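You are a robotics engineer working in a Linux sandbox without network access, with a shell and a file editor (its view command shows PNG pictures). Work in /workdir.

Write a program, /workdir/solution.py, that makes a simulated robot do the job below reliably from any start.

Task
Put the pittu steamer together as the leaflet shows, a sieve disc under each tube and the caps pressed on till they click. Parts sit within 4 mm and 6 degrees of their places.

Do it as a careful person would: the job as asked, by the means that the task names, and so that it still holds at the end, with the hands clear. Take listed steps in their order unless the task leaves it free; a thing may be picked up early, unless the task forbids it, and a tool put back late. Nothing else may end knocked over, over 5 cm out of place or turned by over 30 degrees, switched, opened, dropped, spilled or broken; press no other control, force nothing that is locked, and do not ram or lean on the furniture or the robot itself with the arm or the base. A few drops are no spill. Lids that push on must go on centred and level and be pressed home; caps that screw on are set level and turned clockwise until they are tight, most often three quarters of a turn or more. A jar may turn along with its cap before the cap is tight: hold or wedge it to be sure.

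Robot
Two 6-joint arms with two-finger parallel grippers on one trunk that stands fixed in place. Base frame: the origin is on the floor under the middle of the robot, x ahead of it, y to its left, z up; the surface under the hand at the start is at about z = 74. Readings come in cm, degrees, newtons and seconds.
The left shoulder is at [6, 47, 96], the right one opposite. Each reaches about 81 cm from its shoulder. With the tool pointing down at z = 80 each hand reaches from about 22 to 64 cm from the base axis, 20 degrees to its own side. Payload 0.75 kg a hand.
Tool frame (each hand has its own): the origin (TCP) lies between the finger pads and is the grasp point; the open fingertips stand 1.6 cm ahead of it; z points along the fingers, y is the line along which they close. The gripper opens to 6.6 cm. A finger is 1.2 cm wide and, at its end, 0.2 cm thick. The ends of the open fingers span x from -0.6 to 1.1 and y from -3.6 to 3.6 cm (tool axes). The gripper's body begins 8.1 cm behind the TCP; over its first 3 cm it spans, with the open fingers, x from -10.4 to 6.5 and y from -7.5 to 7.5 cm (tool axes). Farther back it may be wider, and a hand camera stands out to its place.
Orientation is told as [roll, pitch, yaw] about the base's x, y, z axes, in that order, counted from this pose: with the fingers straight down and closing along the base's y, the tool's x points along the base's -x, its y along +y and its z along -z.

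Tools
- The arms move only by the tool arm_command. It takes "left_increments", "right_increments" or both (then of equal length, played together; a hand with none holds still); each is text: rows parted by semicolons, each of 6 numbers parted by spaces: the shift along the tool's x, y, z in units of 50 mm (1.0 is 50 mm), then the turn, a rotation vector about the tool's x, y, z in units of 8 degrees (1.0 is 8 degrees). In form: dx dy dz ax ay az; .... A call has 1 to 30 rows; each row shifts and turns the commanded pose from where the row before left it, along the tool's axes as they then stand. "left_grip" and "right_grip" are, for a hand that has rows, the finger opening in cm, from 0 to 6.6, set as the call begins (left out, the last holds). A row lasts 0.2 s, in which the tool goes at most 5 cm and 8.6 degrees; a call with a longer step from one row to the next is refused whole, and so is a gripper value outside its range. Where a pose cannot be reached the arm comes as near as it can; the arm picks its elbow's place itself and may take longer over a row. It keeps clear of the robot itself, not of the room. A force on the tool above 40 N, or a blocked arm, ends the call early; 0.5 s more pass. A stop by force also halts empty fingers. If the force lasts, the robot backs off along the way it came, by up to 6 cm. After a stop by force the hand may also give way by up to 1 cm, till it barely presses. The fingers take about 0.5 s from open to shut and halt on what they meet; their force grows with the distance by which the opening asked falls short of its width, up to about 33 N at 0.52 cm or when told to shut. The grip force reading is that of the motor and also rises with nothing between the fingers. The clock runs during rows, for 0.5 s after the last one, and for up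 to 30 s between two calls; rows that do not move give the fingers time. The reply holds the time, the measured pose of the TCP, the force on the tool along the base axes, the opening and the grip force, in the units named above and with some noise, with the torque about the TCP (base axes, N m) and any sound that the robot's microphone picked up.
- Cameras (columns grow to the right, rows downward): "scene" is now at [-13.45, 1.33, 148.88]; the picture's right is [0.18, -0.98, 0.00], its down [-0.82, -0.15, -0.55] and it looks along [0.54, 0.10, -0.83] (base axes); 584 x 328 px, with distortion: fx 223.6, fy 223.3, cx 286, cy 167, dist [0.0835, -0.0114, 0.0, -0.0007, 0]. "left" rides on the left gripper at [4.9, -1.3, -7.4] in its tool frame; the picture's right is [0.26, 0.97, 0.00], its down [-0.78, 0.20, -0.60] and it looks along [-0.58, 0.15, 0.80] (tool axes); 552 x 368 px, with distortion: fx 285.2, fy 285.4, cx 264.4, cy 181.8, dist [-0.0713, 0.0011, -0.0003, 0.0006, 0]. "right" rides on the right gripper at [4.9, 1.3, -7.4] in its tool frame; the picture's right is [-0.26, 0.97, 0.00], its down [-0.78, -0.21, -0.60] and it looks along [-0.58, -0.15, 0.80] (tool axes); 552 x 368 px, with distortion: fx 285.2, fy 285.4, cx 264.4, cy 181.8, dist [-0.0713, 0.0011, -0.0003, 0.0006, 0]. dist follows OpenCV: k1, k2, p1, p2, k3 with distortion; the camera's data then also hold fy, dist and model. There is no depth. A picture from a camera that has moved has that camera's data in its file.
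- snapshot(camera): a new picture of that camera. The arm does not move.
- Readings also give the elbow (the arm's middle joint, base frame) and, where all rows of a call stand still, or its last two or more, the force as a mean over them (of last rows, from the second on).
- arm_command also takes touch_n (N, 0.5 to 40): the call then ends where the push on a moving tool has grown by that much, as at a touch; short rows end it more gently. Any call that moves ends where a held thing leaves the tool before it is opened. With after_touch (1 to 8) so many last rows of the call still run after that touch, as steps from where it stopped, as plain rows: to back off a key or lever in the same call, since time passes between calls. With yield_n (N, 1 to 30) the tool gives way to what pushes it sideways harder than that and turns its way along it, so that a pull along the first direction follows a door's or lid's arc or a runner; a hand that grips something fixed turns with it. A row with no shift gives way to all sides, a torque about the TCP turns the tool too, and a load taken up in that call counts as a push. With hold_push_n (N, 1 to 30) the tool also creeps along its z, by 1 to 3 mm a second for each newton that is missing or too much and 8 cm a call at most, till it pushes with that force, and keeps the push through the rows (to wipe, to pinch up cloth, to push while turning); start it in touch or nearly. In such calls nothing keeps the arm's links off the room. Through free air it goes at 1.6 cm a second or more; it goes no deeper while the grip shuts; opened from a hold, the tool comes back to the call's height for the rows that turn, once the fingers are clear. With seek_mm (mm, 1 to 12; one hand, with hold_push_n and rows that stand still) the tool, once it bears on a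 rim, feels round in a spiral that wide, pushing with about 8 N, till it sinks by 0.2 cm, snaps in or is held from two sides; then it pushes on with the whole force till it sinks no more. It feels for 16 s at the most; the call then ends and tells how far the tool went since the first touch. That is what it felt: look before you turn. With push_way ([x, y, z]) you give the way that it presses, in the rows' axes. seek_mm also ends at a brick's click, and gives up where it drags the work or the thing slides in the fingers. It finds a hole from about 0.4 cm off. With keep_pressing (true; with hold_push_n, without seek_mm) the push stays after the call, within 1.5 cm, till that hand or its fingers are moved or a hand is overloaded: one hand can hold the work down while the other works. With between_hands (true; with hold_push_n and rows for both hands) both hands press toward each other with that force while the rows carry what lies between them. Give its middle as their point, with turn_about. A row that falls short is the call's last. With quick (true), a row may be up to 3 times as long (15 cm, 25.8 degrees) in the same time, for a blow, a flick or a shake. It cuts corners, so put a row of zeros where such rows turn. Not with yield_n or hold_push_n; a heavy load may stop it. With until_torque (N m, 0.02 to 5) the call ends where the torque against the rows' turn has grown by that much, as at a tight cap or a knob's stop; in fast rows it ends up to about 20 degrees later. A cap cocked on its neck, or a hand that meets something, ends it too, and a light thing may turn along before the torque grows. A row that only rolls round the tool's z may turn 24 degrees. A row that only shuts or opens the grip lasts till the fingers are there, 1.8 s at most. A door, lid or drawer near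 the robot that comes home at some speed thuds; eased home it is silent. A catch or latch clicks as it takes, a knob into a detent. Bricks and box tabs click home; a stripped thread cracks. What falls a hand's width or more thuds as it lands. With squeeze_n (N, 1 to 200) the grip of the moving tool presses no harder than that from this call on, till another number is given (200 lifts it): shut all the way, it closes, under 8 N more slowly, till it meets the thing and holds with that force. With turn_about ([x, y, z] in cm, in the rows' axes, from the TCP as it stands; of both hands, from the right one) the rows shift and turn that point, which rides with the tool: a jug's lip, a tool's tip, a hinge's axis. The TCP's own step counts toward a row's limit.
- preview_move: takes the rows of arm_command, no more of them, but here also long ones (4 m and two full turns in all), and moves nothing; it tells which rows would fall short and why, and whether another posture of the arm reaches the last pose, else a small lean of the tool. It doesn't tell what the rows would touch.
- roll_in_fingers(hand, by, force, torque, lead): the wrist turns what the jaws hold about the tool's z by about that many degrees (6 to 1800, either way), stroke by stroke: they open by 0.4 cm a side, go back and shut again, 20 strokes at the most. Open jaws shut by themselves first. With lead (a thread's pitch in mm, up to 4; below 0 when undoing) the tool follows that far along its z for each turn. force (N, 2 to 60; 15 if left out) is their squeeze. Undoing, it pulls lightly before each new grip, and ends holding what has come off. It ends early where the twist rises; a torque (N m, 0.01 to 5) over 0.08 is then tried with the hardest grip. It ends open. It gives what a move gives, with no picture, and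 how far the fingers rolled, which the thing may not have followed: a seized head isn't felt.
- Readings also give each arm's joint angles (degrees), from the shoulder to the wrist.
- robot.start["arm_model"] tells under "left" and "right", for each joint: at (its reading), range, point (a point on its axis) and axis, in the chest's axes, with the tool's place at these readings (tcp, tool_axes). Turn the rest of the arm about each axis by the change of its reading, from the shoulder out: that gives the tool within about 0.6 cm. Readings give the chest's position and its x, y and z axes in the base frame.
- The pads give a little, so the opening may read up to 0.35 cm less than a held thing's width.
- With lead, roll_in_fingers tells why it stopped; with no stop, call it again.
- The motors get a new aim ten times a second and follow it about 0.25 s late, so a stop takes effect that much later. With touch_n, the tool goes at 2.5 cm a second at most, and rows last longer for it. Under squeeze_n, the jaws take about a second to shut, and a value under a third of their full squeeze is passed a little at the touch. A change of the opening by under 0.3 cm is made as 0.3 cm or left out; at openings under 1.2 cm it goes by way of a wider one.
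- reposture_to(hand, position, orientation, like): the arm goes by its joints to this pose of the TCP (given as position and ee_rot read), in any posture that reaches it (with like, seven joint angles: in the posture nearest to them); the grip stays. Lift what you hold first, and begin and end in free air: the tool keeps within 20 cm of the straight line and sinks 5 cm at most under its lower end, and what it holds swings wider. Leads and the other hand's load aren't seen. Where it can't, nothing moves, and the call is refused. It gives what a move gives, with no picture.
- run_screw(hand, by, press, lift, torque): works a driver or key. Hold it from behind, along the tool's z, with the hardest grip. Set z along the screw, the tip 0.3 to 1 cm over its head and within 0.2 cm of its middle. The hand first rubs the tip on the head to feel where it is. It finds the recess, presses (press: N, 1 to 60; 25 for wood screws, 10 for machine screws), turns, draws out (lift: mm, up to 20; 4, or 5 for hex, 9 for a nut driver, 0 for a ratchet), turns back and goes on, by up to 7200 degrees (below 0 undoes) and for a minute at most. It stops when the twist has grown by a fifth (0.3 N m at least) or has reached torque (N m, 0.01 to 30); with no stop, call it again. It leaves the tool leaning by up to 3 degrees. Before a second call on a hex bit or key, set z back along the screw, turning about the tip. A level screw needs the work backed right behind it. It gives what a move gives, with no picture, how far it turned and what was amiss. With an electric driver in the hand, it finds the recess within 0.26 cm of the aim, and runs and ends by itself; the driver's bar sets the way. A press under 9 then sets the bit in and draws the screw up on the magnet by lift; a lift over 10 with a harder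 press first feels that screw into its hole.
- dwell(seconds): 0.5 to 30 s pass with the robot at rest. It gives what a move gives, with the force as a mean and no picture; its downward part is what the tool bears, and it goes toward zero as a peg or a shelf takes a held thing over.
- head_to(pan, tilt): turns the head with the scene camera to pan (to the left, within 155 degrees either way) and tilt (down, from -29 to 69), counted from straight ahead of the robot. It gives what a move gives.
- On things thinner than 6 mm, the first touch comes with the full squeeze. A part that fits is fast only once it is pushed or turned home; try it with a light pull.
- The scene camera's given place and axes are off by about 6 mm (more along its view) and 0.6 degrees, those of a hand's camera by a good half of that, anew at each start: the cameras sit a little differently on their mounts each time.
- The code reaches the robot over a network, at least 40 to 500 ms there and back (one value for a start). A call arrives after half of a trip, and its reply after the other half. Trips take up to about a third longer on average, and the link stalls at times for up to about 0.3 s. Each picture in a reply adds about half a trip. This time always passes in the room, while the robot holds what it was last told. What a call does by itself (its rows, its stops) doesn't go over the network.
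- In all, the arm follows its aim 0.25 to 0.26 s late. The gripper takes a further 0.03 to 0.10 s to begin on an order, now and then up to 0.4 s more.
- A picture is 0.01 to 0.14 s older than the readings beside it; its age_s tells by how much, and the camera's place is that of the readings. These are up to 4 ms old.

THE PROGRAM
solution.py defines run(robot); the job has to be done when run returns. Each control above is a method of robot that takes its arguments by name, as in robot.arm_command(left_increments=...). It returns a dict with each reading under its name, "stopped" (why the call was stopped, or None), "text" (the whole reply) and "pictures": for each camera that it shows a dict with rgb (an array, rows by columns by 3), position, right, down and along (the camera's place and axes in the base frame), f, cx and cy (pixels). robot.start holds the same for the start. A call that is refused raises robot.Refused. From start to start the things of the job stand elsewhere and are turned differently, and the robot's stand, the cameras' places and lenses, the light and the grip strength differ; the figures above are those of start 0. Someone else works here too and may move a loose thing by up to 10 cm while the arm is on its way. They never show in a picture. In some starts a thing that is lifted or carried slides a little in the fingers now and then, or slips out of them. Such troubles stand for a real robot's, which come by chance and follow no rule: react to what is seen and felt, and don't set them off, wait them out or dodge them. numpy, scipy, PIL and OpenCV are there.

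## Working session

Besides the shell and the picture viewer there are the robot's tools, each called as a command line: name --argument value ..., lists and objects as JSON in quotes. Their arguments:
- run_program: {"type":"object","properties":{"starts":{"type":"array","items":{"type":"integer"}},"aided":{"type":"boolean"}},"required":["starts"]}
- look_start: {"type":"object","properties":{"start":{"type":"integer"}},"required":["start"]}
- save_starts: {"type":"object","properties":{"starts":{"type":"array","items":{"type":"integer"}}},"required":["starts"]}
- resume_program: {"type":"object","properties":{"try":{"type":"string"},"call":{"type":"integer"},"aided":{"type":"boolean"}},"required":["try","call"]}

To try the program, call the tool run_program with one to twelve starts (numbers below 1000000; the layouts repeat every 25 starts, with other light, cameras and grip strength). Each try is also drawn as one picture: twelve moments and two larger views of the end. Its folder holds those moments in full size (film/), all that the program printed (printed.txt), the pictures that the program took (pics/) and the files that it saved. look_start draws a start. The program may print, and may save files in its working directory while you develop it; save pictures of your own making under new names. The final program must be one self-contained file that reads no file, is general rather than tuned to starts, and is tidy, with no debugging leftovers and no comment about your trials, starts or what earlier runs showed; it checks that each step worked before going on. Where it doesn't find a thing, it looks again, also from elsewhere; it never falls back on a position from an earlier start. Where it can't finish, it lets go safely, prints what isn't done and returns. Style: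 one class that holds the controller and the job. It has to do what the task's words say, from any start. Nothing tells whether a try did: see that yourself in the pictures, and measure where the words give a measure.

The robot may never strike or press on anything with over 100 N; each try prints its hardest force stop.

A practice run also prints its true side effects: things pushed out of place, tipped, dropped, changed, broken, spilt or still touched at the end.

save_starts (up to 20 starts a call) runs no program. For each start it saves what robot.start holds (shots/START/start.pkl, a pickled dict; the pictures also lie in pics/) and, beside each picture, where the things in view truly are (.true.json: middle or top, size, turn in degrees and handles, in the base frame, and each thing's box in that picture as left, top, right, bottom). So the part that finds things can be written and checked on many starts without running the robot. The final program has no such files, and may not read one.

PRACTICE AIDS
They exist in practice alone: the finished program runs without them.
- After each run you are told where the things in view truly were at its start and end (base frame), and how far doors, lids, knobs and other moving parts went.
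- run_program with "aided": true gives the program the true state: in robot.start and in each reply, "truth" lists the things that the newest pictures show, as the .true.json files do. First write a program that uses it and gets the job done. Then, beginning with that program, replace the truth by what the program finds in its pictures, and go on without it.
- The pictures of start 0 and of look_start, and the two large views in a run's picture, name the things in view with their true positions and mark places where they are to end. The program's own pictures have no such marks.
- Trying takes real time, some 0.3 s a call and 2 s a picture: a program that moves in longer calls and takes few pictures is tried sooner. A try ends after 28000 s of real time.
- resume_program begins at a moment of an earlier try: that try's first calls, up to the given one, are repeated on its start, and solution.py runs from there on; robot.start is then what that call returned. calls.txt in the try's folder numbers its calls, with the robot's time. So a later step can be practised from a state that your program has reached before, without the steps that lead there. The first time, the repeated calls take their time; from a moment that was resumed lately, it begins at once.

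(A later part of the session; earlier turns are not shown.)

```bash
cd /workdir; cat src/c_move.py
```

```text
    # ------------------------------------------------------------ moving

    def joints_for(self, hand, pose):
        """The joint readings at which the tool truly has this pose."""
        q = inverse(hand, frame(-self.x[self.FIRST[hand]:][12:15]) @ pose)
        return q - self.joint_errors(hand, q, self.x)

    def learn_friction(self, hand, moved, lead):
        """Kalman update after a free move: a joint that slid has come to rest at the edge of its band."""
        friction = self.friction[hand]
        slid = (moved * np.sign(lead) > 0.08 * DEG) & (abs(lead) > 0.99 * friction.band)
        at_edge = slid | (abs(friction.lag) > friction.band)
        rows = np.c_[np.eye(6), -np.diag(np.sign(np.where(slid, lead, friction.lag)))]
        state = np.r_[friction.lag, friction.band]
        surprise = abs(rows @ state) * at_edge
        drift = 0.03 * abs(moved).max() + surprise * (surprise > 0.4 * DEG)
        cov, rows = friction.cov + np.diag(np.r_[drift, STICTION / 50] ** 2), rows[at_edge]
        gain = cov @ rows.T @ np.linalg.inv(rows @ cov @ rows.T + (0.1 * DEG) ** 2 * np.eye(len(rows)))
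        state, friction.cov = state - gain @ rows @ state, cov - gain @ rows @ cov
        friction.lag, friction.band = state[:6], np.clip(state[6:], 0.4 * STICTION, 1.8 * STICTION)

    def play(self, hand, joints, leads, grip=None, contact=False):
        """Runs through joint readings, the command leading each by what friction or a push needs."""
        start, friction = self.q[hand], self.friction[hand]
        command, rows = forward(hand, start + friction.lag), []
        for q, lead in zip([*joints, joints[-1]], [*leads, leads[-1]]):
            step = np.linalg.inv(command) @ forward(hand, q + lead)
            shift, spin = step[:3, 3] / 5, rotvec(step[:3, :3])
            count = 1 + int(max(np.linalg.norm(shift), np.linalg.norm(spin) / (8 * DEG)) / 0.97)
            shift = np.linalg.solve(sum(turn(spin * n / count) for n in range(count)), shift)
            rows += [" ".join(f"{value:.6f}" for value in (*shift, *spin / count / (8 * DEG)))] * count
            command = command @ step
        for chunk in np.array_split(rows, (len(rows) + 29) // 30):
            order = {hand + "_increments": "; ".join(chunk)} | ({} if grip is None else {hand + "_grip": grip})
            self.take_reading(self.robot.arm_command(**order))
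            if self.reading["stopped"] or "out of reach" in self.reading["text"]:
                friction.lag = np.zeros(6)
                raise RuntimeError(f"the {hand} arm was stopped: {self.reading['stopped'] or 'out of reach'}")
        friction.lag = joints[-1] + leads[-1] - self.q[hand]
        if not contact:
            self.learn_friction(hand, self.q[hand] - start, leads[-1])

    def follow(self, hand, poses, **options):
        friction = self.friction[hand]
        joints, leads = [self.q[hand]], [friction.lag]
        for pose in poses:
            joints.append(self.joints_for(hand, pose))
            leads.append(np.clip(leads[-1] + (joints[-1] - joints[-2]) * friction.band / (0.1 * DEG),
                                 -friction.band, friction.band))
        self.play(hand, joints[1:], leads[1:], **options)

    def move(self, hand, pose, **options):
        self.follow(hand, self.route(hand, self.pose(hand), pose), **options)

    def creep(self, hand, pose, point=PINCH, **options):
        """A short, exact move of a point of the tool frame; friction is taken up before it starts."""
        start, friction = self.q[hand], self.friction[hand]
        goal = self.joints_for(hand, pose)
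        wanted, q = apply(forward(hand, goal), point), goal.copy()
        q[3:] = np.where(abs(goal - start)[3:] < 0.5 * DEG, start[3:], goal[3:])
        for _ in range(2):
            q[:3] += np.linalg.solve(jacobian(hand, q, point)[:, :3], wanted - apply(forward(hand, q), point))
        change = np.where(abs(q - start) < 0.05 * DEG, 0, q - start)
        lead = friction.band * np.sign(change)
        count = int(np.clip(3 + abs(change).max() / DEG, 4, 12))
        joints = [start] * 2 + [start + change * (1 - t ** 1.7) for t in np.linspace(1, 0, count + 1)[1:]]
        self.play(hand, joints, [(friction.lag + lead) / 2] + [lead] * (count + 1), **options)

    def push(self, hand, force, point):
        """Adds a straight downward force at a point of the tool frame, without moving it."""
        q, lag = self.q[hand], self.friction[hand].lag
        more = jacobian(hand, q, point).T @ (0, 0, -force) / STIFFNESS
        self.play(hand, [q] * 6, [lag + more * min(n / 4, 1) for n in range(1, 7)], contact=True)

    def miss(self, hand, pose, point=PINCH):
        return apply(self.pose(hand), point) - apply(pose, point)

    def set_grip(self, hand, opening):
        self.play(hand, [self.q[hand]], [self.friction[hand].lag], opening, contact=True)
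        return self.reading[hand + "_width"]

    # ------------------------------------------------------------ keeping clear

    def columns(self, without=(), extra=()):
        """The table and the parts that stand on it, as upright columns (x, y, radius, top)."""
        found = [(0, 0, 500, TABLE - 0.3), PLATFORM, *extra]
        for part in self.parts:
            if part.base is not None and part.parent not in HANDS and not any(part is p for p in without):
                pose = self.pose(part)
                for x, y, _, top, radius, _ in part.shape.solids:
                    centre = apply(pose, np.array([x, y, top]))
                    found.append((*centre[:2], radius, centre[2]))
        return np.array(found)

    def held(self, hand):
        return next((part for part in self.parts if part.parent == hand), None)

    def room(self, hand, pose, points, columns, margin=0.0):
        """Clearance of the hand and forearm at a pose; -inf where the arm cannot take it."""
        q = self.joints_for(hand, pose)
        if not within_limits(q, margin):
            return -np.inf
        points = np.vstack([apply(pose, points), forearm_points(hand, q)])
        return min(clearance(points, columns),
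                   map_coordinates(self.clutter, (points - GRID[0]).T, order=1, mode="nearest").min())

    def leaned(self, hand, pose):
        """The pose, leaned about the fingertips as far as the arm needs to reach it."""
        across = rot_z(bearing(hand, pose[:3, 3])) @ (0, -1, 0)
        for lean in sorted(np.arange(-40, 70, 2) * DEG, key=abs):
            result = nudge(np.r_[0, 0, 0, lean * across], pose[:3, 3]) @ pose
            q = self.joints_for(hand, result)
            if within_limits(q) and (not lean or abs(q[3]) < 90 * DEG):
                return result
        return pose

    def route(self, hand, start, end):
        return [self.leaned(hand, pose) for pose in sweep(hand, start, end)]

    def outside(self, hand, opening=0):
        """Points on the outside of a hand and of what it holds, tool frame."""
        points, part = hand_points(hand, max(self.reading[hand + "_width"], opening)), self.held(hand)
        if part is None:
            return points
        foot = np.vstack([ring(part.shape.radius, 24), ring(part.shape.radius / 2, 8)])
        return np.vstack([points, apply(np.linalg.inv(self.pose(hand)) @ self.pose(part), foot)])

    def travel(self, hand, goal, **options):
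        """Up, across and down to a pose, keeping clear of things. A held part is carried low."""
        start, columns, points = self.pose(hand), self.columns(), self.outside(hand, options.get("grip", 0))
        floor = (min if self.held(hand) else max)(start[2, 3], goal[2, 3])
        ends = [(end[:3, 3], self.room(hand, self.leaned(hand, end), points, columns) - 0.5) for end in (start, goal)]

        def at(pose, height, reach=99):
            offset = pose[:2, 3] - SHOULDER[hand][:2]
            return frame((*(unit(offset) * min(reach - np.linalg.norm(offset), 0)), height - pose[2, 3])) @ pose

        def shortfall(pose):
            wanted = min(2.5, *(room + 0.4 * np.linalg.norm((pose[:3, 3] - end)[:2]) for end, room in ends))
            return min(wanted - self.room(hand, self.leaned(hand, pose), points, columns), 20)

        def clear_height(pose):
            heights = floor + np.arange(0, 32, 1.5)
            return next((z for z in heights if shortfall(at(pose, z)) <= 0), heights[-1])

        routes = []
        for reach in (99, 50, 44, 38, 30):
            corners = [start, at(start, floor, reach), at(goal, floor, reach), goal]
            if reach < 99 and all(abs(at(end, 0) - at(end, 0, reach)).max() < 1 for end in (start, goal)):
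                continue
            track = [start] + [pose for a, b in zip(corners, corners[1:]) if abs(at(a, 0) - at(b, 0)).max() > 1e-3
                               for pose in sweep(hand, at(a, floor), at(b, floor))] + [goal]
            way = np.r_[0, np.linalg.norm(np.diff([pose[:2, 3] for pose in track], axis=0), axis=1).cumsum()]
            heights = np.r_[start[2, 3], [clear_height(pose) for pose in track[1:-1]], goal[2, 3]]
            heights = (heights - 1.5 * np.maximum(abs(way - way[:, None]) - 2.5, 0)).max(1)
            track = [at(pose, z) for pose, z in zip(track, heights)]
            worst = max(0, *map(shortfall, track))
            lean = max(np.linalg.norm(rotvec(pose[:3, :3].T @ self.leaned(hand, pose)[:3, :3])) for pose in track)
            routes.append((way[-1] + 3 * heights.max() + 30 * worst + lean / DEG, worst, track))
            if heights.max() < max(start[2, 3], goal[2, 3]) + 3 and not worst and not lean:
                break
        _, worst, track = min(routes, key=lambda route: route[0])
        self.note("travel", hand, [round(float(e[1]), 1) for e in ends], "short", worst, "top", max(p[2, 3] for p in track), len(track))
        if worst > 2:
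            raise RuntimeError(f"the {hand} hand found no clear way")
        if track[0][2, 3] > start[2, 3] + 0.5:
            self.move(hand, track[0], **options)
        self.follow(hand, [self.leaned(hand, pose) for pose in track[1:]], **options)
        if track[-1][2, 3] > goal[2, 3] + 0.5:
            self.move(hand, goal, **options)

    def sight_of(self, hand, pose, points):
        """Share of the points that a hand's camera would see with the tool at this pose."""
        now, self.q[hand] = self.q[hand], self.joints_for(hand, pose)
        camera = self.camera_pose(hand)
        shown = lookup(self.view.clear, project(self.view.lens, camera, points)) & ~self.covered(points, camera[:3, 3])
        self.q[hand] = now
        return shown.mean()

    # ------------------------------------------------------------ planning

    def first_tilt(self, hand, kind, place):
        """Number of the least tilt with which a hand reaches a part at this place."""
        for n, tilt in enumerate(TILTS):
            pose = grasp_pose(kind, place, bearing(hand, place), tilt)
            if all(within_reach(self.joints_for(hand, raised(pose, up)), 1.0) for up in (0, HANDLING[kind].depth + 1)):
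                return n
        return len(TILTS)

    def stance_costs(self, hand, kind, place, tilt, columns):
        """What speaks against holding a part at this place with this tilt, for each swing of the tool."""
        costs, points = [], hand_points(hand, HANDLING[kind].gap)
        for swing in SWINGS:
            pose = grasp_pose(kind, place, bearing(hand, place) + swing, tilt)
            room = self.room(hand, pose, points, columns, 1.0)
            if room > 0.2:
                room = min(room, self.room(hand, raised(pose, HANDLING[kind].depth + 1), points, columns, 1.0),
                           self.room(hand, self.leaned(hand, backed(pose, 6)), points, columns))
            costs.append(abs(swing) / (30 * DEG) + 2 * max(2 - room, 0) ** 2 if room > 0.2 else np.inf)
        return np.array(costs)

    def take_cost(self, kind, place, columns, hands=HANDS):
        """What speaks against the best way to take a part from this place."""
        best = np.inf
        for hand in hands:
            for tilt in TILTS[self.first_tilt(hand, kind, place):]:
                if tilt / (10 * DEG) < best:
                    best = min(best, tilt / (10 * DEG) + self.stance_costs(hand, kind, place, tilt, columns).min())
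        return best

    def plan_carry(self, hand, part, source, target, columns, there=None):
        """Cheapest way for one hand to take a part from source to target: onto the table or, given the
        columns there, into its seat."""
        best, kind, final = NO_PLAN, part.kind, there is not None
        for tilt in TILTS[max(self.first_tilt(hand, kind, place) for place in (source, target)):]:
            cost = tilt / (10 * DEG) + final * max(tilt / DEG - HANDLING[kind].tilt, 0) / 2
            if cost > best.cost:
                break
            take = self.stance_costs(hand, kind, source, tilt, columns)
            if cost + take.min() < best.cost:
                costs = cost + take[:, None] + self.stance_costs(hand, kind, target, tilt, there if final else columns)
                if final and part is self.lid:  # one socket should end nearest to the shoulder
                    socket = np.arctan2(*self.pose(part)[1::-1, 0]) - bearing(hand, source)
                    costs += 1 + np.cos(3 * (socket + SWINGS - SWINGS[:, None]))
                i, k = np.unravel_index(costs.argmin(), costs.shape)
                if costs[i, k] < best.cost:
                    best = SimpleNamespace(cost=costs[i, k], part=part, hand=hand, tilt=tilt, take=SWINGS[i],
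                                           put=SWINGS[k], source=source, target=target, final=final)
        return best

    def free_spots(self, part, keep=()):
        """Places on the table where a part could stand, each with the room left round it; none is near
        the parts to keep."""
        columns, found = self.columns([part], [(*self.place(p)[:2], 10, 99) for p in keep])[1:], []
        for cell in 2 * np.argwhere(self.leeway[::2, ::2] > part.shape.radius + 2):
            spot = GRID[0] + (*cell, 0)
            found.append((spot, clearance(spot[None] - (0, 0, 50), columns) - part.shape.radius))
        return [(spot, room) for spot, room in found if room > 1.5]

    def steamer(self, tall, shift=(0, 0)):
        """The steamer with its lid and valve on (and its tubes, if tall), as columns."""
        centre = self.place(self.pot)[:2] + shift
        return [(*centre, 9.2, TABLE + 7), (*centre, 8.8, TABLE + 9.1), (*centre, 1.1, TABLE + 15.2),
                (*centre, 7.9, TABLE + (24 if tall else 11.3))]

    def plan_relay(self, part, target=None, there=None, keep=()):
        """Cheapest way to set a part down where a hand can take it on to the target (if None, to the
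        far side of the steamer)."""
        source, kind, options = self.place(part), part.kind, []
        columns = later = self.columns([part])
        if part is not self.lid:
            later = self.columns([part], self.steamer(kind in ("tube", "cap") and target is None))
        if target is None:
            centre, there = self.place(self.pot) + (0, 0, HANDLING[kind].seat), columns[:2]
            target = centre + 3 * unit(min((centre - at for at in SHOULDER.values()), key=np.linalg.norm))
        final = {hand: self.first_tilt(hand, kind, target) for hand in HANDS}
        first = {hand: self.first_tilt(hand, kind, source) for hand in HANDS}
        takes = {hand: self.take_cost(kind, source, columns, [hand]) for hand in HANDS}
        for spot, room in self.free_spots(part, keep):
            tilts = {hand: self.first_tilt(hand, kind, spot) for hand in HANDS}
            second, builder = min((max(final[hand], tilts[hand]), hand) for hand in HANDS)
            crowding = max(4.5 - room, 0) + np.linalg.norm(spot - source) / 40 + second - min(final.values())
            for hand in HANDS:
                if max(first[hand], tilts[hand], second) < len(TILTS) and np.linalg.norm(spot - source) > 4:
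                    options.append((crowding + max(takes[hand], tilts[hand] / 2) + second / 2, crowding, spot, hand, builder))
        best = NO_PLAN
        for bound, crowding, spot, hand, builder in sorted(options, key=lambda option: option[0])[:150]:
            if bound + 0.5 >= best.cost:
                break
            plan = self.plan_carry(hand, part, source, spot, columns)
            if plan.cost + crowding < best.cost:
                plan.cost += crowding + self.plan_carry(builder, part, spot, target, later, there).cost
                best = min(best, plan, key=lambda p: p.cost)
        return best

    def loose(self, kind=None):
        return [part for part in self.parts[1:] if kind in (None, part.kind) and not part.lost and part.seat is None]

    def plan_clearing(self, wanted):
        """Cheapest way to move a neighbour that hems in one of the wanted parts."""
        plans = [NO_PLAN]
        for part in wanted:
            place = self.place(part)
            near = [other for other in self.loose() if other is not part and other is not self.lid
                    and np.linalg.norm(self.place(other) - place) < (22 if other.kind == "tube" else 13)]
            now, alone = (self.take_cost(part.kind, place, self.columns([part, *gone])) for gone in ([], near))
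            for other in near if alone < now - 2 else []:
                rest = min(self.take_cost(part.kind, place, self.columns([part, other])),
                           alone + 20 + np.linalg.norm(self.place(other) - place) - 15 * (other.kind == "tube"))
                if rest < min(now - 1, *(plan.cost for plan in plans)):
                    plans.append(self.plan_relay(other, keep=wanted))
                    plans[-1].cost += rest + 2
        return min(plans, key=lambda plan: plan.cost)

    def plan_step(self, kind, parent, target):
        """The next carry that brings a part of this kind to, or nearer to, the target."""
        there = self.columns([parent, *self.loose(kind)])
        plans = [self.plan_carry(hand, part, self.place(part), target, self.columns([part]), there)
                 for part in self.loose(kind) for hand in HANDS]
        needed = min(self.first_tilt(hand, kind, target) for hand in HANDS)
        fair = 4 + max(3 * needed - 0.6 * HANDLING[kind].tilt, 0) + 6 * (kind == "lid")
        if min(plan.cost for plan in plans) > fair:
            for part in self.loose(kind):
                plans.append(self.plan_relay(part, target, there))
                plans[-1].cost += 1
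        if min(plan.cost for plan in plans) > fair + 6:
            plans.append(self.plan_clearing(self.loose(kind)))
        return min(plans, key=lambda plan: plan.cost)

    def plan_ahead(self):
        """A carry that fetches a part which the tubes on the steamer would cut off."""
        for part in self.loose():
            now, later = (self.take_cost(part.kind, self.place(part), self.columns(self.loose(), self.steamer(tall)))
                          for tall in (False, True))
            if later > max(7, now + 2):
                plan = self.plan_relay(part)
                return plan if plan.cost < 16 else min(plan, self.plan_clearing([part]), key=lambda p: p.cost)
        return NO_PLAN

    def plan_slide(self, hand):
        """How to shift the held steamer so that no part is cut off behind it."""
        parts = [part for part in self.loose() if part.parent is None]
        bare, others = self.columns(self.parts), self.columns([p for p in self.parts if p.parent or p is self.pot])[1:]

        def trouble(part, shift):
            columns = np.vstack([bare, np.add(self.steamer(False, shift), (0, 0, 0.7, 0.5))])
            return max(min(self.take_cost(part.kind, self.place(part), columns), 40) - floors[id(part)], 0)

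        floors = {id(part): self.take_cost(part.kind, self.place(part), bare) + 1.5 for part in parts}
        parts.sort(key=lambda part: -trouble(part, (0, 0)))
        least, best = sum(trouble(part, (0, 0)) for part in parts), None
        for shift in np.vstack([ring(distance, 18) for distance in (4.4, 6, 8, 10, 12, 14)]):
            way = self.place(self.pot) + np.linspace(0.2, 1, 5)[:, None] * shift
            cost = 2 + np.linalg.norm(shift) / 3 + min(self.first_tilt(h, "tube", way[-1] + (0, 0, 9.4)) for h in HANDS) / 2
            if (clearance(way - (0, 0, 50), others) < 10.3 or lookup(self.leeway, (way[-1] - GRID[0])[1::-1]) < 9.5
                    or self.room(hand, frame(shift) @ self.pose(hand), self.outside(hand), bare) < 1):
                continue
            for part in parts:
                cost += trouble(part, shift[:2]) if cost < least else 0
            if cost < least:
                least, best = cost, shift
        return best
```

```bash
cd /workdir; cat src/d_job.py
```

```text
    # ------------------------------------------------------------ finding everything

    def station(self, hand, bearing_, reach, height, swing=0):
        """An upright tool pose; the bearing counts from straight ahead toward the robot's middle."""
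        heading = SIDE[hand] * bearing_ * DEG
        return frame(SHOULDER[hand] * (1, 1, 0) + rot_z(heading) @ (reach, 0, height),
                     tool_axes(heading + SIDE[hand] * swing * DEG, 0))

    def park(self, hand):
        if np.linalg.norm(self.place(hand) - self.station(hand, *PARK)[:3, 3]) > 5:
            self.travel(hand, self.station(hand, *PARK))

    def make_way_for(self, hand):
        self.park(HANDS[hand == "left"])

    def map_table(self, views):
        """How far the table is bare round each cell, and how near foreign things are to each point
        above it, from where the pictures show wood. Wide things are taken to be tall."""
        size = GRID[1][:2]
        cells = GRID[0] + np.argwhere(np.ones((*size, 1)))
        votes, levels = np.zeros(len(cells)), np.ones((3, len(cells)), bool)
        for view, camera in views:
            pixels = project(view.lens, camera, cells)
            weight = lookup(view.clear, pixels) * ~self.covered(cells + (0, 0, 0.1), camera[:3, 3])
            votes += weight * (lookup(view.wood, pixels) - 0.55) / np.linalg.norm(cells - camera[:3, 3], axis=1) ** 2
            for level in (1, 2):
                levels[level] &= ~lookup(view.wood, project(view.lens, camera, cells + (0, 0, 2 * level)))
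        known = np.array([(*self.place(part)[:2], part.shape.radius) for part in self.parts if not part.lost])
        ours = (np.hypot(cells[:, :1] - known[:, 0], cells[:, 1:2] - known[:, 1]) < known[:, 2] + 1.5).any(1)
        bare = ((votes > 0) | ours).reshape(size).astype(np.uint8)
        bare = np.maximum(bare, ~cv2.dilate(cv2.erode(1 - bare, np.ones((2, 2))), np.ones((5, 5))) & 1)
        table = np.uint8(cells[:, 0] > 60).reshape(size)
        cv2.fillConvexPoly(table, cv2.convexHull(cv2.findNonZero(cv2.erode(bare, np.ones((5, 5))))), 1)
        low, high = (known[:, :2] - known[:, 2:]).min(0), (known[:, :2] + known[:, 2:]).max(0)
        foreign = (table > bare) & ((votes < 0) & (cells[:, 0] > 25) & (cells[:, 1] < high[1] + 4)).reshape(size)
        bare &= ((cells[:, :2] > low - 2) & (cells[:, :2] < high + 2)).all(1).reshape(size)
        tops = np.clip(3 * distance_transform_edt(foreign), 2.5 * np.cumprod(levels, 0).sum(0).reshape(size), 27)
        self.clutter = distance_transform_edt(np.arange(GRID[1][2]) >= (tops * foreign)[..., None]) - 1
        self.leeway = distance_transform_edt(np.pad(bare, 1))[1:-1, 1:-1]

    def prepare(self):
        """Parks both hands; the fingers in their pictures tell how the cameras sit."""
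        for hand in HANDS:
            pictures = [self.robot.start["pictures"][hand]]
            for pose in (raised(self.pose(hand), max(PARK[2] - self.place(hand)[2], 0)), self.station(hand, *PARK)):
                self.move(hand, pose, grip=OPEN)
                pictures.append(self.robot.snapshot(camera=hand)["pictures"][hand])
            self.mount[hand] = fit_mount(hand, pictures, self.reading[hand + "_width"])
        self.take_reading(self.robot.head_to(pan=8, tilt=48))

    def survey(self, shift=(0, 0, 0, 0)):
        """Looks over the whole table with all cameras, from stations shifted by so much."""
        if self.pot.lost:
            self.look("scene")
        views = []
        for hand in HANDS:
            self.make_way_for(hand)
            for station in STATIONS[hand]:
                self.travel(hand, self.station(hand, *np.add(station, shift)), grip=OPEN)
                views.append((self.look(hand), self.camera_pose(hand)))
        if not self.pot.lost and self.lid.seat is None:
            self.map_table(views)

    def look_around(self, part):
        """Looks for a lost part round its last place, from several sides."""
        place = self.place(part)
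        hand = min(HANDS, key=lambda h: np.linalg.norm(place - SHOULDER[h]))
        reach, heading = np.linalg.norm((place - SHOULDER[hand])[:2]), SIDE[hand] * bearing(hand, place) / DEG
        height = max(self.columns()[:, 3].max() + 6, 98)
        self.make_way_for(hand)
        for aside, short, swing in ((0, 7, 0), (-12, 0, 30), (12, 0, -30), (0, 15, 0)):
            if part.lost:
                self.travel(hand, self.station(hand, heading + aside, np.clip(reach - short, 24, 56), height, swing),
                            grip=OPEN)
                self.look(hand)

    def find_all(self):
        """Looks until the place of every part is known."""
        for part in self.parts:
            if part.lost and part.base is not None:
                self.look_around(part)
        for shift in ((0, 0, 0, 0), (-8, 5, 0, 15), (8, -4, 0, -20)):
            if any(part.lost for part in self.parts):
                self.survey(shift)
        for part in self.parts:
            if part.lost:
                raise RuntimeError(f"a {part.kind} was not found")

    # ------------------------------------------------------------ handling a part

    def grips(self, hand, part):
        least, most = HANDLING[part.kind].widths
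        return least < self.reading[hand + "_width"] < most

    def pick(self, plan):
        hand, part, how = plan.hand, plan.part, HANDLING[plan.part.kind]

        def aim():
            return grasp_pose(part.kind, self.place(part), bearing(hand, self.place(part)) + plan.take, plan.tilt)

        self.make_way_for(hand)
        self.travel(hand, backed(aim(), 6), grip=max(how.gap, 4.4))
        for distance in (6, 1.5):
            if distance < 6:
                self.move(hand, backed(aim(), distance), grip=how.gap)
            self.look(hand)
            part.lost = not part.seen
            if part.lost or np.linalg.norm(self.place(part) - plan.source) > 1.5:
                raise RuntimeError(f"the {part.kind} is not where it was")
        for _ in range(3):
            self.creep(hand, aim())
            self.note("pickmiss", self.miss(hand, aim()))
            if np.linalg.norm(self.miss(hand, aim())) < 0.2:
                break
        self.set_grip(hand, 0)
        self.note("grip", part.kind, self.reading[hand + "_width"], self.reading[hand + "_gripper_force"])
        if not self.grips(hand, part):
            self.set_grip(hand, how.gap)
            self.loosen(part, (0.5, 0, 0, 0))
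            raise RuntimeError(f"the fingers missed the {part.kind}")
        pose, closing = self.pose(part), self.pose(hand)[:3, 1]
        pose[:3, 3] += closing * (closing @ (self.place(hand) - pose[:3, 3] - (0, 0, how.tip)))
        self.attach(part, hand, pose, (0.1, 0.1, 2, 2 * (part is self.lid)), how.tip + 0.5)
        self.move(hand, raised(self.pose(hand), 2.5))
        self.watch(hand)

    def watch(self, hand):
        """Measures how the held part sits in the fingers; it may have slid."""
        part = self.held(hand)
        for spread in ((0.02, 0.4, 1, 0), (0.3, 0.8, 8, 5 * (part is self.lid))):
            if not self.grips(hand, part):
                break
            self.loosen(part, spread)
            self.look(hand)
            if part.seen:
                return
        raise RuntimeError(f"the {part.kind} has slipped")

    def aim_held(self, plan, target):
        """Tool pose that stands the held part upright on the target."""
        tool, pose = self.pose(plan.hand), self.pose(plan.part)
        level = turn(np.cross(pose[:3, 2], (0, 0, 1)))
        closing = level @ tool[:3, 1]
        spin = bearing(plan.hand, target) + plan.put - np.arctan2(-closing[0], closing[1])
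        return frame(target, rot_z(spin) @ level) @ frame(-pose[:3, 3]) @ tool

    def foot(self, hand):
        return apply(np.linalg.inv(self.pose(hand)), self.place(self.held(hand)))

    def release(self, hand, parent, height):
        """Lets the held part go; it comes to stand upright at this height."""
        part = self.held(hand)
        pose = self.pose(part)
        self.set_grip(hand, HANDLING[part.kind].gap)
        spread = (0.2, 0.03, 0.2) if parent is None else (0.15, 0.15, 2)
        self.attach(part, parent, frame((*pose[:2, 3], height), rot_z(np.arctan2(pose[1, 0], pose[0, 0]))),
                    (*spread, 2 * (part is self.lid)))
        self.move(hand, backed(self.pose(hand), 4.5))
        self.look(hand)

    def set_down(self, plan, watched=True):
        hand = plan.hand
        self.travel(hand, self.aim_held(plan, plan.target + (0, 0, 2)))
        if watched:
            self.watch(hand)
        for _ in range(2):
            self.creep(hand, self.aim_held(plan, plan.target), self.foot(hand), contact=True)
            self.note("down", self.place(plan.part) - plan.target, self.reading[hand + "_ft_force"])
            if self.place(plan.part)[2] < TABLE + 0.2:
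                break
        self.release(hand, None, TABLE)

    def sight_seat(self, plan, parent, seat):
        """Measures the seat from a pose nearby where the held part does not hide it."""
        hand, how = plan.hand, HANDLING[plan.part.kind]
        target, columns, points = apply(self.pose(parent), seat), self.columns(), self.outside(hand)
        mouth = target + ring(how.mouth, 24) + (0, 0, how.depth + 0.1)
        poses = []
        for offset in box((0, -3, -6, -9, -12, -16), (0, -6.5, 6.5, -11, 11), (2.5, 6)):
            pose = self.aim_held(plan, target + (0, 0, how.depth) + rot_z(bearing(hand, target) + plan.put) @ offset)
            if self.room(hand, pose, points, columns) > 0.5:
                poses.append((min(self.sight_of(hand, pose, mouth), 0.85) - np.linalg.norm(offset) / (20 * how.mouth + 15), pose, offset))
        for score, pose, offset in sorted(poses, key=lambda entry: -entry[0])[:3]:
            self.note("sight", score, offset)
            self.travel(hand, pose)
            self.loosen(self.pot, (0.15, 0.03, 0, 0))
            if parent is not self.pot:
                self.loosen(parent, (0.05, 0.02, 0.3, 1.5 * (parent is self.lid)))
            self.watch(hand)
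            if parent.seen:
                return
        raise RuntimeError(f"the {parent.kind} is not where it was")

    def insert(self, plan, parent, seat):
        """Lowers the held part into its seat; where it comes down on the rim, it is lifted and aimed anew."""
        hand, part, how, key = plan.hand, plan.part, HANDLING[plan.part.kind], seat
        seat = np.array(seat)

        def aim(height):
            return self.aim_held(plan, apply(self.pose(parent), seat) + (0, 0, height))

        def lower(height, **options):
            self.creep(hand, aim(height), self.foot(hand), **options)
            self.note("lower", round(height, 2), self.miss(hand, aim(height), self.foot(hand)), self.reading[hand + "_ft_force"])
            return self.miss(hand, aim(height), self.foot(hand))

        self.clicked = False
        for attempt in range(6):
            if attempt % 2 == 0:
                self.sight_seat(plan, parent, seat)
                self.travel(hand, aim(how.depth + 2.5))
            self.move(hand, aim(how.depth + 1.5))
            lower(how.depth + 0.7)
            self.watch(hand)
            miss = self.miss(hand, aim(how.depth + 0.5), self.foot(hand))
            for _ in range(4):
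                if np.hypot(*miss[:2]) > 0.09 or miss[2] > 0.4:
                    miss = lower(how.depth + 0.5)
            if lower(how.depth - 0.5, contact=True)[2] < 0.28 and lower(0.05, contact=True)[2] < 0.28:
                break
            self.move(hand, aim(how.depth + 1.5))
        else:
            raise RuntimeError(f"the {part.kind} does not go in")
        if part.kind == "cap":
            self.press(hand)
        if part.kind in ("lid", "valve"):
            self.slide(hand)
        self.release(hand, parent, apply(self.pose(parent), seat)[2])
        relative = np.linalg.inv(self.pose(parent)) @ self.pose(part)
        self.note("seated", part.seen, part.missed, relative[:3, 3] - seat, np.arccos(min(1, relative[2, 2])) / DEG)
        if part.missed or np.linalg.norm(relative[:3, 3] - seat) > 0.4 or relative[2, 2] < np.cos(6 * DEG):
            raise RuntimeError(f"the {part.kind} does not sit in its place")
        part.seat = key

    def slide(self, hand):
        """Slides the steamer aside by its held lid or valve, where a part is cut off behind it."""
        shift = self.plan_slide(hand)
        self.note("slide", shift)
        if shift is not None:
            start, pot = raised(self.pose(hand), 0.1), self.pose(self.pot)
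            way = [frame(t * (shift + 0.8 * unit(shift))) @ start for t in np.linspace(0, 1, 25)]
            try:
                self.follow(hand, way, contact=True)
            finally:
                pot[:2, 3] = self.place(self.held(hand))[:2]
                self.attach(self.pot, None, pot, (0.3, 0.03, 0.2, 0))
                self.loosen(self.lid, (0, 0, 0, 4))
                self.note("slid", self.place(hand) - start[:3, 3])

    def press(self, hand):
        """Presses the held cap down, harder step by step, until it clicks."""
        for force in (12, 18, 24, 29, 33):
            if not self.clicked:
                before = self.place(hand)  # dev
                self.push(hand, force - self.reading[hand + "_ft_force"][2], self.foot(hand))
                self.note("push", force, self.place(hand) - before, self.reading[hand + "_ft_force"], self.reading[hand + "_wrist_torque"], self.clicked)
        q = self.q[hand]
        self.play(hand, [q] * 3, [self.friction[hand].lag * t for t in (0.7, 0.4, 0.1)], contact=True)
        if not self.clicked:
            raise RuntimeError("the cap did not click")

    def recover(self, plan):
        """After a mishap: a part still held is put back, and the hand draws off."""
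        hand, part = plan.hand, plan.part
        plan.target, plan.put = plan.source, plan.take
        for attempt in range(3):
            with suppress(RuntimeError):
                if part.parent == hand and self.grips(hand, part):
                    return self.set_down(plan, watched=not attempt)
                if part.parent == hand:
                    self.attach(part, None, frame((*self.place(part)[:2], TABLE)), (1, 1, 1, 0))
                    part.lost = True
                return self.move(hand, backed(self.pose(hand), 5))

    # ------------------------------------------------------------ the job

    def carry(self, plan, parent, seat):
        self.note("plan", plan.part.kind, {k: v for k, v in vars(plan).items() if k != "part"})
        try:
            self.pick(plan)
            if plan.final:
                self.insert(plan, parent, seat)
            else:
                self.set_down(plan)
        except RuntimeError as mishap:
            self.note("MISHAP", str(mishap))
            self.recover(plan)
            raise

    def seated(self, kind):
        return [part for part in self.parts if part.kind == kind and part.seat]

    def empty_seats(self):
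        """The seats (kind, parent, place on it) that are still empty, in the leaflet's order, far ones first."""
        shoulder = min(SHOULDER.values(), key=lambda place: np.linalg.norm(self.place(self.pot) - place))
        seats = [("lid", self.pot, (0, 0, 8.0)), ("valve", self.lid, (0, 0, 4.8))]
        for group in ([("disc", self.lid, (*at, 1.18)) for at in SOCKETS],
                      [("tube", self.lid, (*at, 1.38)) for at in SOCKETS],
                      [("cap", tube, (0, 0, 11.3)) for tube in self.seated("tube")]):
            seats += sorted(group, key=lambda s: -np.linalg.norm(apply(self.pose(s[1]), np.array(s[2])) - shoulder))
        return [(kind, parent, seat) for kind, parent, seat in seats
                if not any(part.parent is parent and part.seat == seat for part in self.seated(kind))]

    def advance(self):
        """Makes the next carry; returns whether the steamer is complete."""
        self.find_all()
        if not self.empty_seats():
            for hand in HANDS:
                self.park(hand)
            return True
        kind, parent, seat = self.empty_seats()[0]
        plan = NO_PLAN
        if kind == "tube" and not self.seated("tube") and self.fetches < 7:
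            plan, self.fetches = self.plan_ahead(), self.fetches + 1
        if plan.cost == np.inf:
            plan = self.plan_step(kind, parent, apply(self.pose(parent), np.array(seat)))
        if plan.cost == np.inf:
            if not self.seated("tube"):
                self.valve.seat = None  # putting it on anew gives the chance to slide the steamer
            raise RuntimeError(f"no hand can reach a {kind}")
        self.carry(plan, parent, seat)
        return False

    def do(self):
        """Goes on until the steamer is complete or the same trouble keeps coming back."""
        self.prepare()
        troubles = []
        for _ in range(70):
            try:
                if self.advance():
                    return
            except RuntimeError as trouble:
                self.note("TROUBLE", str(trouble))
                troubles.append(str(trouble))
                if troubles.count(troubles[-1]) > 4:
                    raise
        raise RuntimeError("it took too many steps")
```

```bash
cd /workdir; cp -r src src_v4; cat tmp/rp.py; cat tmp/sum.sh; cat tmp/ed.py; cat tmp/st1.py; ls runs | tail -14; grep -h FELL runs/019*/log.txt | cut -c1-220
```

```text
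"""replay looks: rp.py RUN n n n ... -> tmp/v.png"""
import sys,pickle,glob,json,numpy as np,cv2
sys.path.insert(0,'/workdir')
import solution as S
from PIL import Image
def load(run):
    D=pickle.load(open(f'/workdir/runs/{run}/looks.pkl','rb'))
    files=sorted(glob.glob(f'/workdir/runs/{run}/pics/*.json'),key=lambda f:int(f.split('/')[-1].split('_')[0]))
    meta=[(f,json.load(open(f))) for f in files]
    for l in D['looks']:
        for f,m in meta:
            if np.allclose(m.get('position'),l['pic']['position'],atol=0.006) and m.get('age_s')==l['pic'].get('age_s') and f.endswith(l['cam']+'.json'): l['file']=f[:-5]+'.png'; break
    return D
class R:
    Refused=RuntimeError
    def __init__(s,l): s.l=l; s.start=dict(l['reading'])
    def snapshot(s,camera):
        return dict(s.l['reading'],pictures={camera:dict(s.l['pic'],rgb=np.array(Image.open(s.l['file']).convert('RGB')))})
class J(S.SteamerJob):
    verbose=True
    def note(s,w,*a):
        if w=='fit': a=[' '.join('%s %.2f/%.1f'%(k,m or 0,sh) for k,m,sh in a[0])]
        if s.verbose: print('  ',w,*a)
def job(l,D=None):
    j=J(R(l)); vars(j).update(pickle.loads(l['pre']))
    if D and D["maps"]: j.leeway,j.clutter=[np.float64(m) for m in D["maps"][0][1:]]
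    else: j.leeway,j.clutter=np.zeros(S.GRID[1][:2]),np.full(S.GRID[1],20.0)
    return j
def draw(j,view,scale=2,lostalso=True):
    im=cv2.resize(view.rgb,None,fx=scale,fy=scale,interpolation=cv2.INTER_CUBIC)
    for p in j.parts:
        if p.base is None: continue
        sc,seen=j.match(view,p)
        if sc is None: continue
        slope=np.array([S.map_coordinates(s,[seen.layer,*seen.pixels.T[::-1]],order=1) for s in view.slopes]).T
        ok=-seen.sign*(slope*seen.out).sum(1)>0.5
        for px,h,sg in zip(seen.pixels,ok,seen.sign):
            cv2.circle(im,tuple(np.int32(px*scale+scale/2)),1,(0,120,255) if sg==0 else (0,255,0) if h else (255,0,0),-1)
        c=seen.pixels.mean(0)*scale; cv2.putText(im,'%s %.2f'%(p.kind,sc),(int(c[0]),int(c[1])),0,0.45,(255,255,0),1)
    return im
def sheet(ims,cols=2,path='/workdir/tmp/v.png'):
    h=max(i.shape[0] for i in ims); w=max(i.shape[1] for i in ims)
    out=np.zeros((h*((len(ims)+cols-1)//cols),w*min(cols,len(ims)),3),np.uint8)
    for k,i in enumerate(ims): out[k//cols*h:k//cols*h+i.shape[0],k%cols*w:k%cols*w+i.shape[1]]=i
    Image.fromarray(out).save(path)
if __name__=='__main__':
    ims=[]; sc=1.5
    for a in sys.argv[1:]:
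        if '_' in a: D=load(a); continue
        if a.startswith('x'): sc=float(a[1:]); continue
        l=min(D['looks'],key=lambda l:abs(l['n']-int(a))); j=job(l,D); print(l['n'])
        v=j.look(l['cam'],*l['args'][0],**l['args'][1]); ims.append(draw(j,v,sc))
    sheet(ims,2 if sc>1 else 3)
#!/bin/sh
# sum.sh NNN : short summary of each run
for d in /workdir/runs/$1_start*; do
 echo "== $(basename $d) $(tail -1 $d/log.txt | cut -c1-100)"
 grep -E "MISHAP|REPLY|LOST|ODD|EXC|Error" $d/log.txt | grep -v "heard: snap" | cut -c1-${2:-200} | awk '{k=$2 $3 $4; if(k!=last) print; last=k}' | head -${3:-14}
done
def sub(p,a,b,cnt=1):
    s=open(p).read(); assert a in s,(p,a); open(p,'w').write(s.replace(a,b,cnt))
def between(p,a,b,new):
    s=open(p).read(); i=s.index(a); k=s.index(b,i) if b else len(s); open(p,'w').write(s[:i]+new+s[k:])
A,B,C,D,Z=['/workdir/src/'+n+'.py' for n in('a_geom','b_see','c_move','d_job','z_dev')]
import re,glob,sys,numpy as np,collections
np.set_printoptions(precision=2,suppress=True,linewidth=200)
D=collections.defaultdict(list); depth=dict(lid=1,valve=1.4,disc=1.8,tube=1.6,cap=1.2); seat=collections.defaultdict(list)
for f in sorted(sum((glob.glob(f'/workdir/runs/{r}_*/log.txt') for r in sys.argv[1:]),[])):
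    for l in open(f):
        w=l.split()
        if len(w)<3: continue
        if w[1]=='plan': kind=w[2]
        if w[1]=='lower':
            v=[float(x) for x in re.findall(r'-?\d+\.\d*',l)]
            st='rim' if abs(v[0]-depth[kind]+0.5)<.01 else 'seat' if v[0]<0.1 else 'hover' if abs(v[0]-depth[kind]-0.5)<.01 else 'first'
            D[kind,st].append(v[1:7])
            if st in('rim','seat') and v[3]>0.28: print(f.split('/')[3],l.strip(),kind)
        if w[1]=='seated': seat[kind].append([float(x) for x in re.findall(r'-?\d+\.\d*',l)])
for k in sorted(D):
    a=np.array(D[k]); print(k,len(a),'xy',np.percentile(np.hypot(a[:,0],a[:,1]),[50,90,100]),'z',np.percentile(a[:,2],[0,10,50,90,100]),'Fz',np.percentile(a[:,5],[10,50,90,100]))
for k,a in seat.items():
    a=np.array(a); print(k,len(a),np.percentile(np.linalg.norm(a[:,:3],axis=1),[50,90,97,100]),np.percentile(a[:,3],[50,90,100]))
018_start46
018_start51
019_start50
019_start55
019_start56
019_start57
019_start60
019_start62
019_start64
019_start66
019_start67
019_start68
019_start73
019_start74
117 FELL disc NOT found [([36.3, -1.0, 75.2], 130), ([58.0, -25.6, 75.2], 0), ([29.4, -26.9, 75.2], 0)] pot [43.7  12.47 74.01]
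225 FELL tube NOT found [([49.4, 38.7, 76.7], 90), ([47.7, -27.2, 80.2], 0), ([25.6, -4.0, 80.2], 0)] pot [44.11  9.64 74.01]
397 FELL cap NOT found [([9.9, -35.7, 1.7], 0), ([48.6, -10.3, 75.7], 0), ([51.3, -26.5, 75.7], 0)] pot [42.47  9.16 73.98]
258 FELL tube NOT found [([49.8, 36.5, 76.7], 90), ([63.1, 7.5, 80.2], 0), ([61.8, -3.7, 80.2], 0)] pot [41.76 21.65 74.01]
242 FELL tube NOT found [([57.6, -27.0, 80.2], 0), ([57.3, 23.9, 76.7], 90), ([56.2, -7.8, 80.2], 0)] pot [45.9  10.34 74.03]
199 FELL tube NOT found [([20.0, -6.3, 76.6], 90), ([60.1, 2.9, 80.2], 0), ([66.5, -12.1, 80.2], 0)] pot [37.86 26.36 74.01]
268 FELL tube NOT found [([59.8, 4.8, 80.2], 0), ([37.0, -10.6, 76.7], 90), ([64.2, -19.3, 80.2], 0)] pot [42.56 11.02 74.02]
 59 FELL lid found [([47.1, 41.4, 77.0], 0)] pot [47.03 20.64 74.02]
117 FELL disc found [([57.4, 17.3, 75.2], 0), ([36.3, -0.7, 75.2], 0), ([34.6, -16.3, 75.2], 0)] pot [44.56  9.11 74.02]
140 FELL disc found [([55.1, 13.5, 75.2], 0), ([36.3, -0.7, 75.2], 0), ([34.6, -16.3, 75.2], 0)] pot [44.57  9.11 74.02]
190 FELL disc NOT found [([36.4, -0.6, 75.2], 0), ([37.8, -2.6, 76.4], 39)] pot [44.62  9.18 74.04]
 72 FELL lid found [([34.4, 25.1, 77.0], 0)] pot [44.65 10.06 74.02]
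```

```bash
cd /workdir; cat tmp/fake.py; cat tmp/ff.sh; grep -l "has slipped" runs/01[0-8]*/log.txt; grep -h -B1 -A3 "has slipped" runs/01[0-8]*/log.txt | cut -c1-200 | head -50
```

```text
"""kinematic dry run: fake.py RUN|start ..."""
import sys,pickle,glob,json,time,traceback,numpy as np
sys.path.insert(0,'/workdir')
import solution as S
from solution import *
np.set_printoptions(precision=1,suppress=True,legacy='1.25')
class Fake:
    Refused=KeyError
    def __init__(s):
        s.P={h:frame(SHOULDER[h]*(1,1,0)+(26,0,108),tool_axes(0,0)) for h in HANDS}; s.w={h:6.6 for h in HANDS}; s.job=None; s.n=0
        s.start=s.read()
    def read(s):
        r=dict(stopped=None,text='heard: snap')
        for h in HANDS:
            r[h+'_position']=s.P[h][:3,3]; r[h+'_ee_rot']=Rotation.from_matrix(s.P[h][:3,:3]@DOWN.T).as_euler('xyz',degrees=True)
            r[h+'_width']=s.w[h]; r[h+'_ft_force']=[0,0,0]; r[h+'_gripper_force']=0; r[h+'_wrist_torque']=[0,0,0]
        return r
    def arm_command(s,**a):
        s.n+=1
        for h in HANDS:
            if h+'_increments' in a:
                for row in a[h+'_increments'].split(';'):
                    v=np.array(row.split(),float); assert np.linalg.norm(v[:3])<=1 and np.linalg.norm(v[3:])<=1.07
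                    s.P[h]=s.P[h]@frame(v[:3]*5,turn(v[3:]*8*DEG))
                if h+'_grip' in a: s.w[h]=a[h+'_grip'] or np.mean(HANDLING[s.job.kind].widths)
        return s.read()
class J(SteamerJob):
    verbose=False
    def note(s,w,*a):
        if w=='plan':
            p=a[1]; s.kind=a[0]
            s.lines.append('%s %.1f'%(a[0],p['cost'])+(' %s t%.0f %+.0f/%+.0f%s'%(p['hand'][0],p['tilt']/DEG,p['take']/DEG,p['put']/DEG,'' if p['final'] else ' ->(%.0f,%.0f)'%tuple(p['target'][:2])) if 'hand' in p else ''))
        elif w=='MISHAP' or (w=='slide' and a[0] is not None) or (w=='travel' and (a[3]>0.5 or a[5]>112)) or (w=='sight' and a[0]<0.25): s.lines.append('%s %s'%(w,a))
        if s.verbose: print(w,*a)
    def pick(s,plan): s.kind=plan.part.kind; super().pick(plan)
    def learn_friction(s,h,*a): s.friction[h].lag=np.zeros(6)
    def prepare(s): pass
    def look(s,camera):
        for p in s.parts: p.seen=True
        lens=SimpleNamespace(f=np.array([285,285.]),c=np.array([270,183.]),dist=np.array([-.07,0,0,0,0]),size=np.array([552,368]))
        clear=~finger_mask(lens,s.mount[camera],s.reading[camera+'_width']); clear[:3] = clear[-3:] = clear[:, :3] = clear[:, -3:] = False
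        s.view=SimpleNamespace(lens=lens,clear=clear)
    def push(s,*a): s.clicked=True
def make(arg):
    r=Fake(); j=J(r); r.job=j; j.lines=[]
    for h in HANDS: j.friction[h].band=np.zeros(6)+1e-9
    D=pickle.load(open(f'/workdir/runs/{arg}/looks.pkl','rb'))
    n,j.leeway,j.clutter=D['maps'][0] if 'maps' in D else (12,np.pad(np.full((40,80),9.),((10,22),(30,18))),j.clutter)
    j.clutter=j.clutter.astype(float)
    K=np.array([(*q[1][:2,3],SHAPES[q[0]].radius) for q in D['looks'][n-1]['post']]); cells=GRID[0]+np.argwhere(np.ones((*GRID[1][:2],1)))
    low,high=(K[:,:2]-K[:,2:]).min(0),(K[:,:2]+K[:,2:]).max(0)
    j.leeway=distance_transform_edt(np.pad((j.leeway>0)&((cells[:, :2] > low - 2) & (cells[:, :2] < high + 2)).all(1).reshape(72,128),1))[1:-1,1:-1]
    occ=j.clutter<0; occ[:,int(high[1]+4+62):]=False; j.clutter=distance_transform_edt(~occ)-1
    for p,(kind,pose,*_) in zip(j.parts,D['looks'][n-1]['post']): j.attach(p,None,pose,(0,0,0,0))
    return j
if __name__=='__main__':
    for arg in sys.argv[1:]:
        if arg=='-v': J.verbose=True; continue
        j=make(arg); t=time.time(); res='OK'
        try: j.do()
        except RuntimeError as e: res='FAIL '+str(e)
        print(arg,res,'calls',j.robot.n,'cpu %.0f'%(time.time()-t)); print('   ',' | '.join(j.lines).replace('array','').replace(' +0/+0',''),flush=True)
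# ff.sh RUN s s s ... two at a time
r=$1; shift; echo "$@" | tr ' ' '\n' | xargs -P2 -I{} sh -c "OMP_NUM_THREADS=1 timeout 400 python3 fake.py ${r}_start{} 2>&1 | tail -4 | cut -c1-900"
runs/017_start15/log.txt
458 grip cap 1.44 27.3 [0.28 0.76 0.42 0.13 0.17 0.26] [0.27 0.79 0.36 0.12 0.15 0.24]
459 MISHAP the cap has slipped
460   REPLY arm_command stopped in row 1 (left hand): the held thing left the tool; the commanded pose is now the measured one stopped in row 1 (left hand): the held thing left the tool; the commanded
460 EXC Traceback (most recent call last):
  File "solution.py", line 1363, in carry
--
  File "solution.py", line 1228, in watch
    raise RuntimeError(f"the {part.kind} has slipped")
RuntimeError: the cap has slipped

During handling of the above exception, another exception occurred:
```

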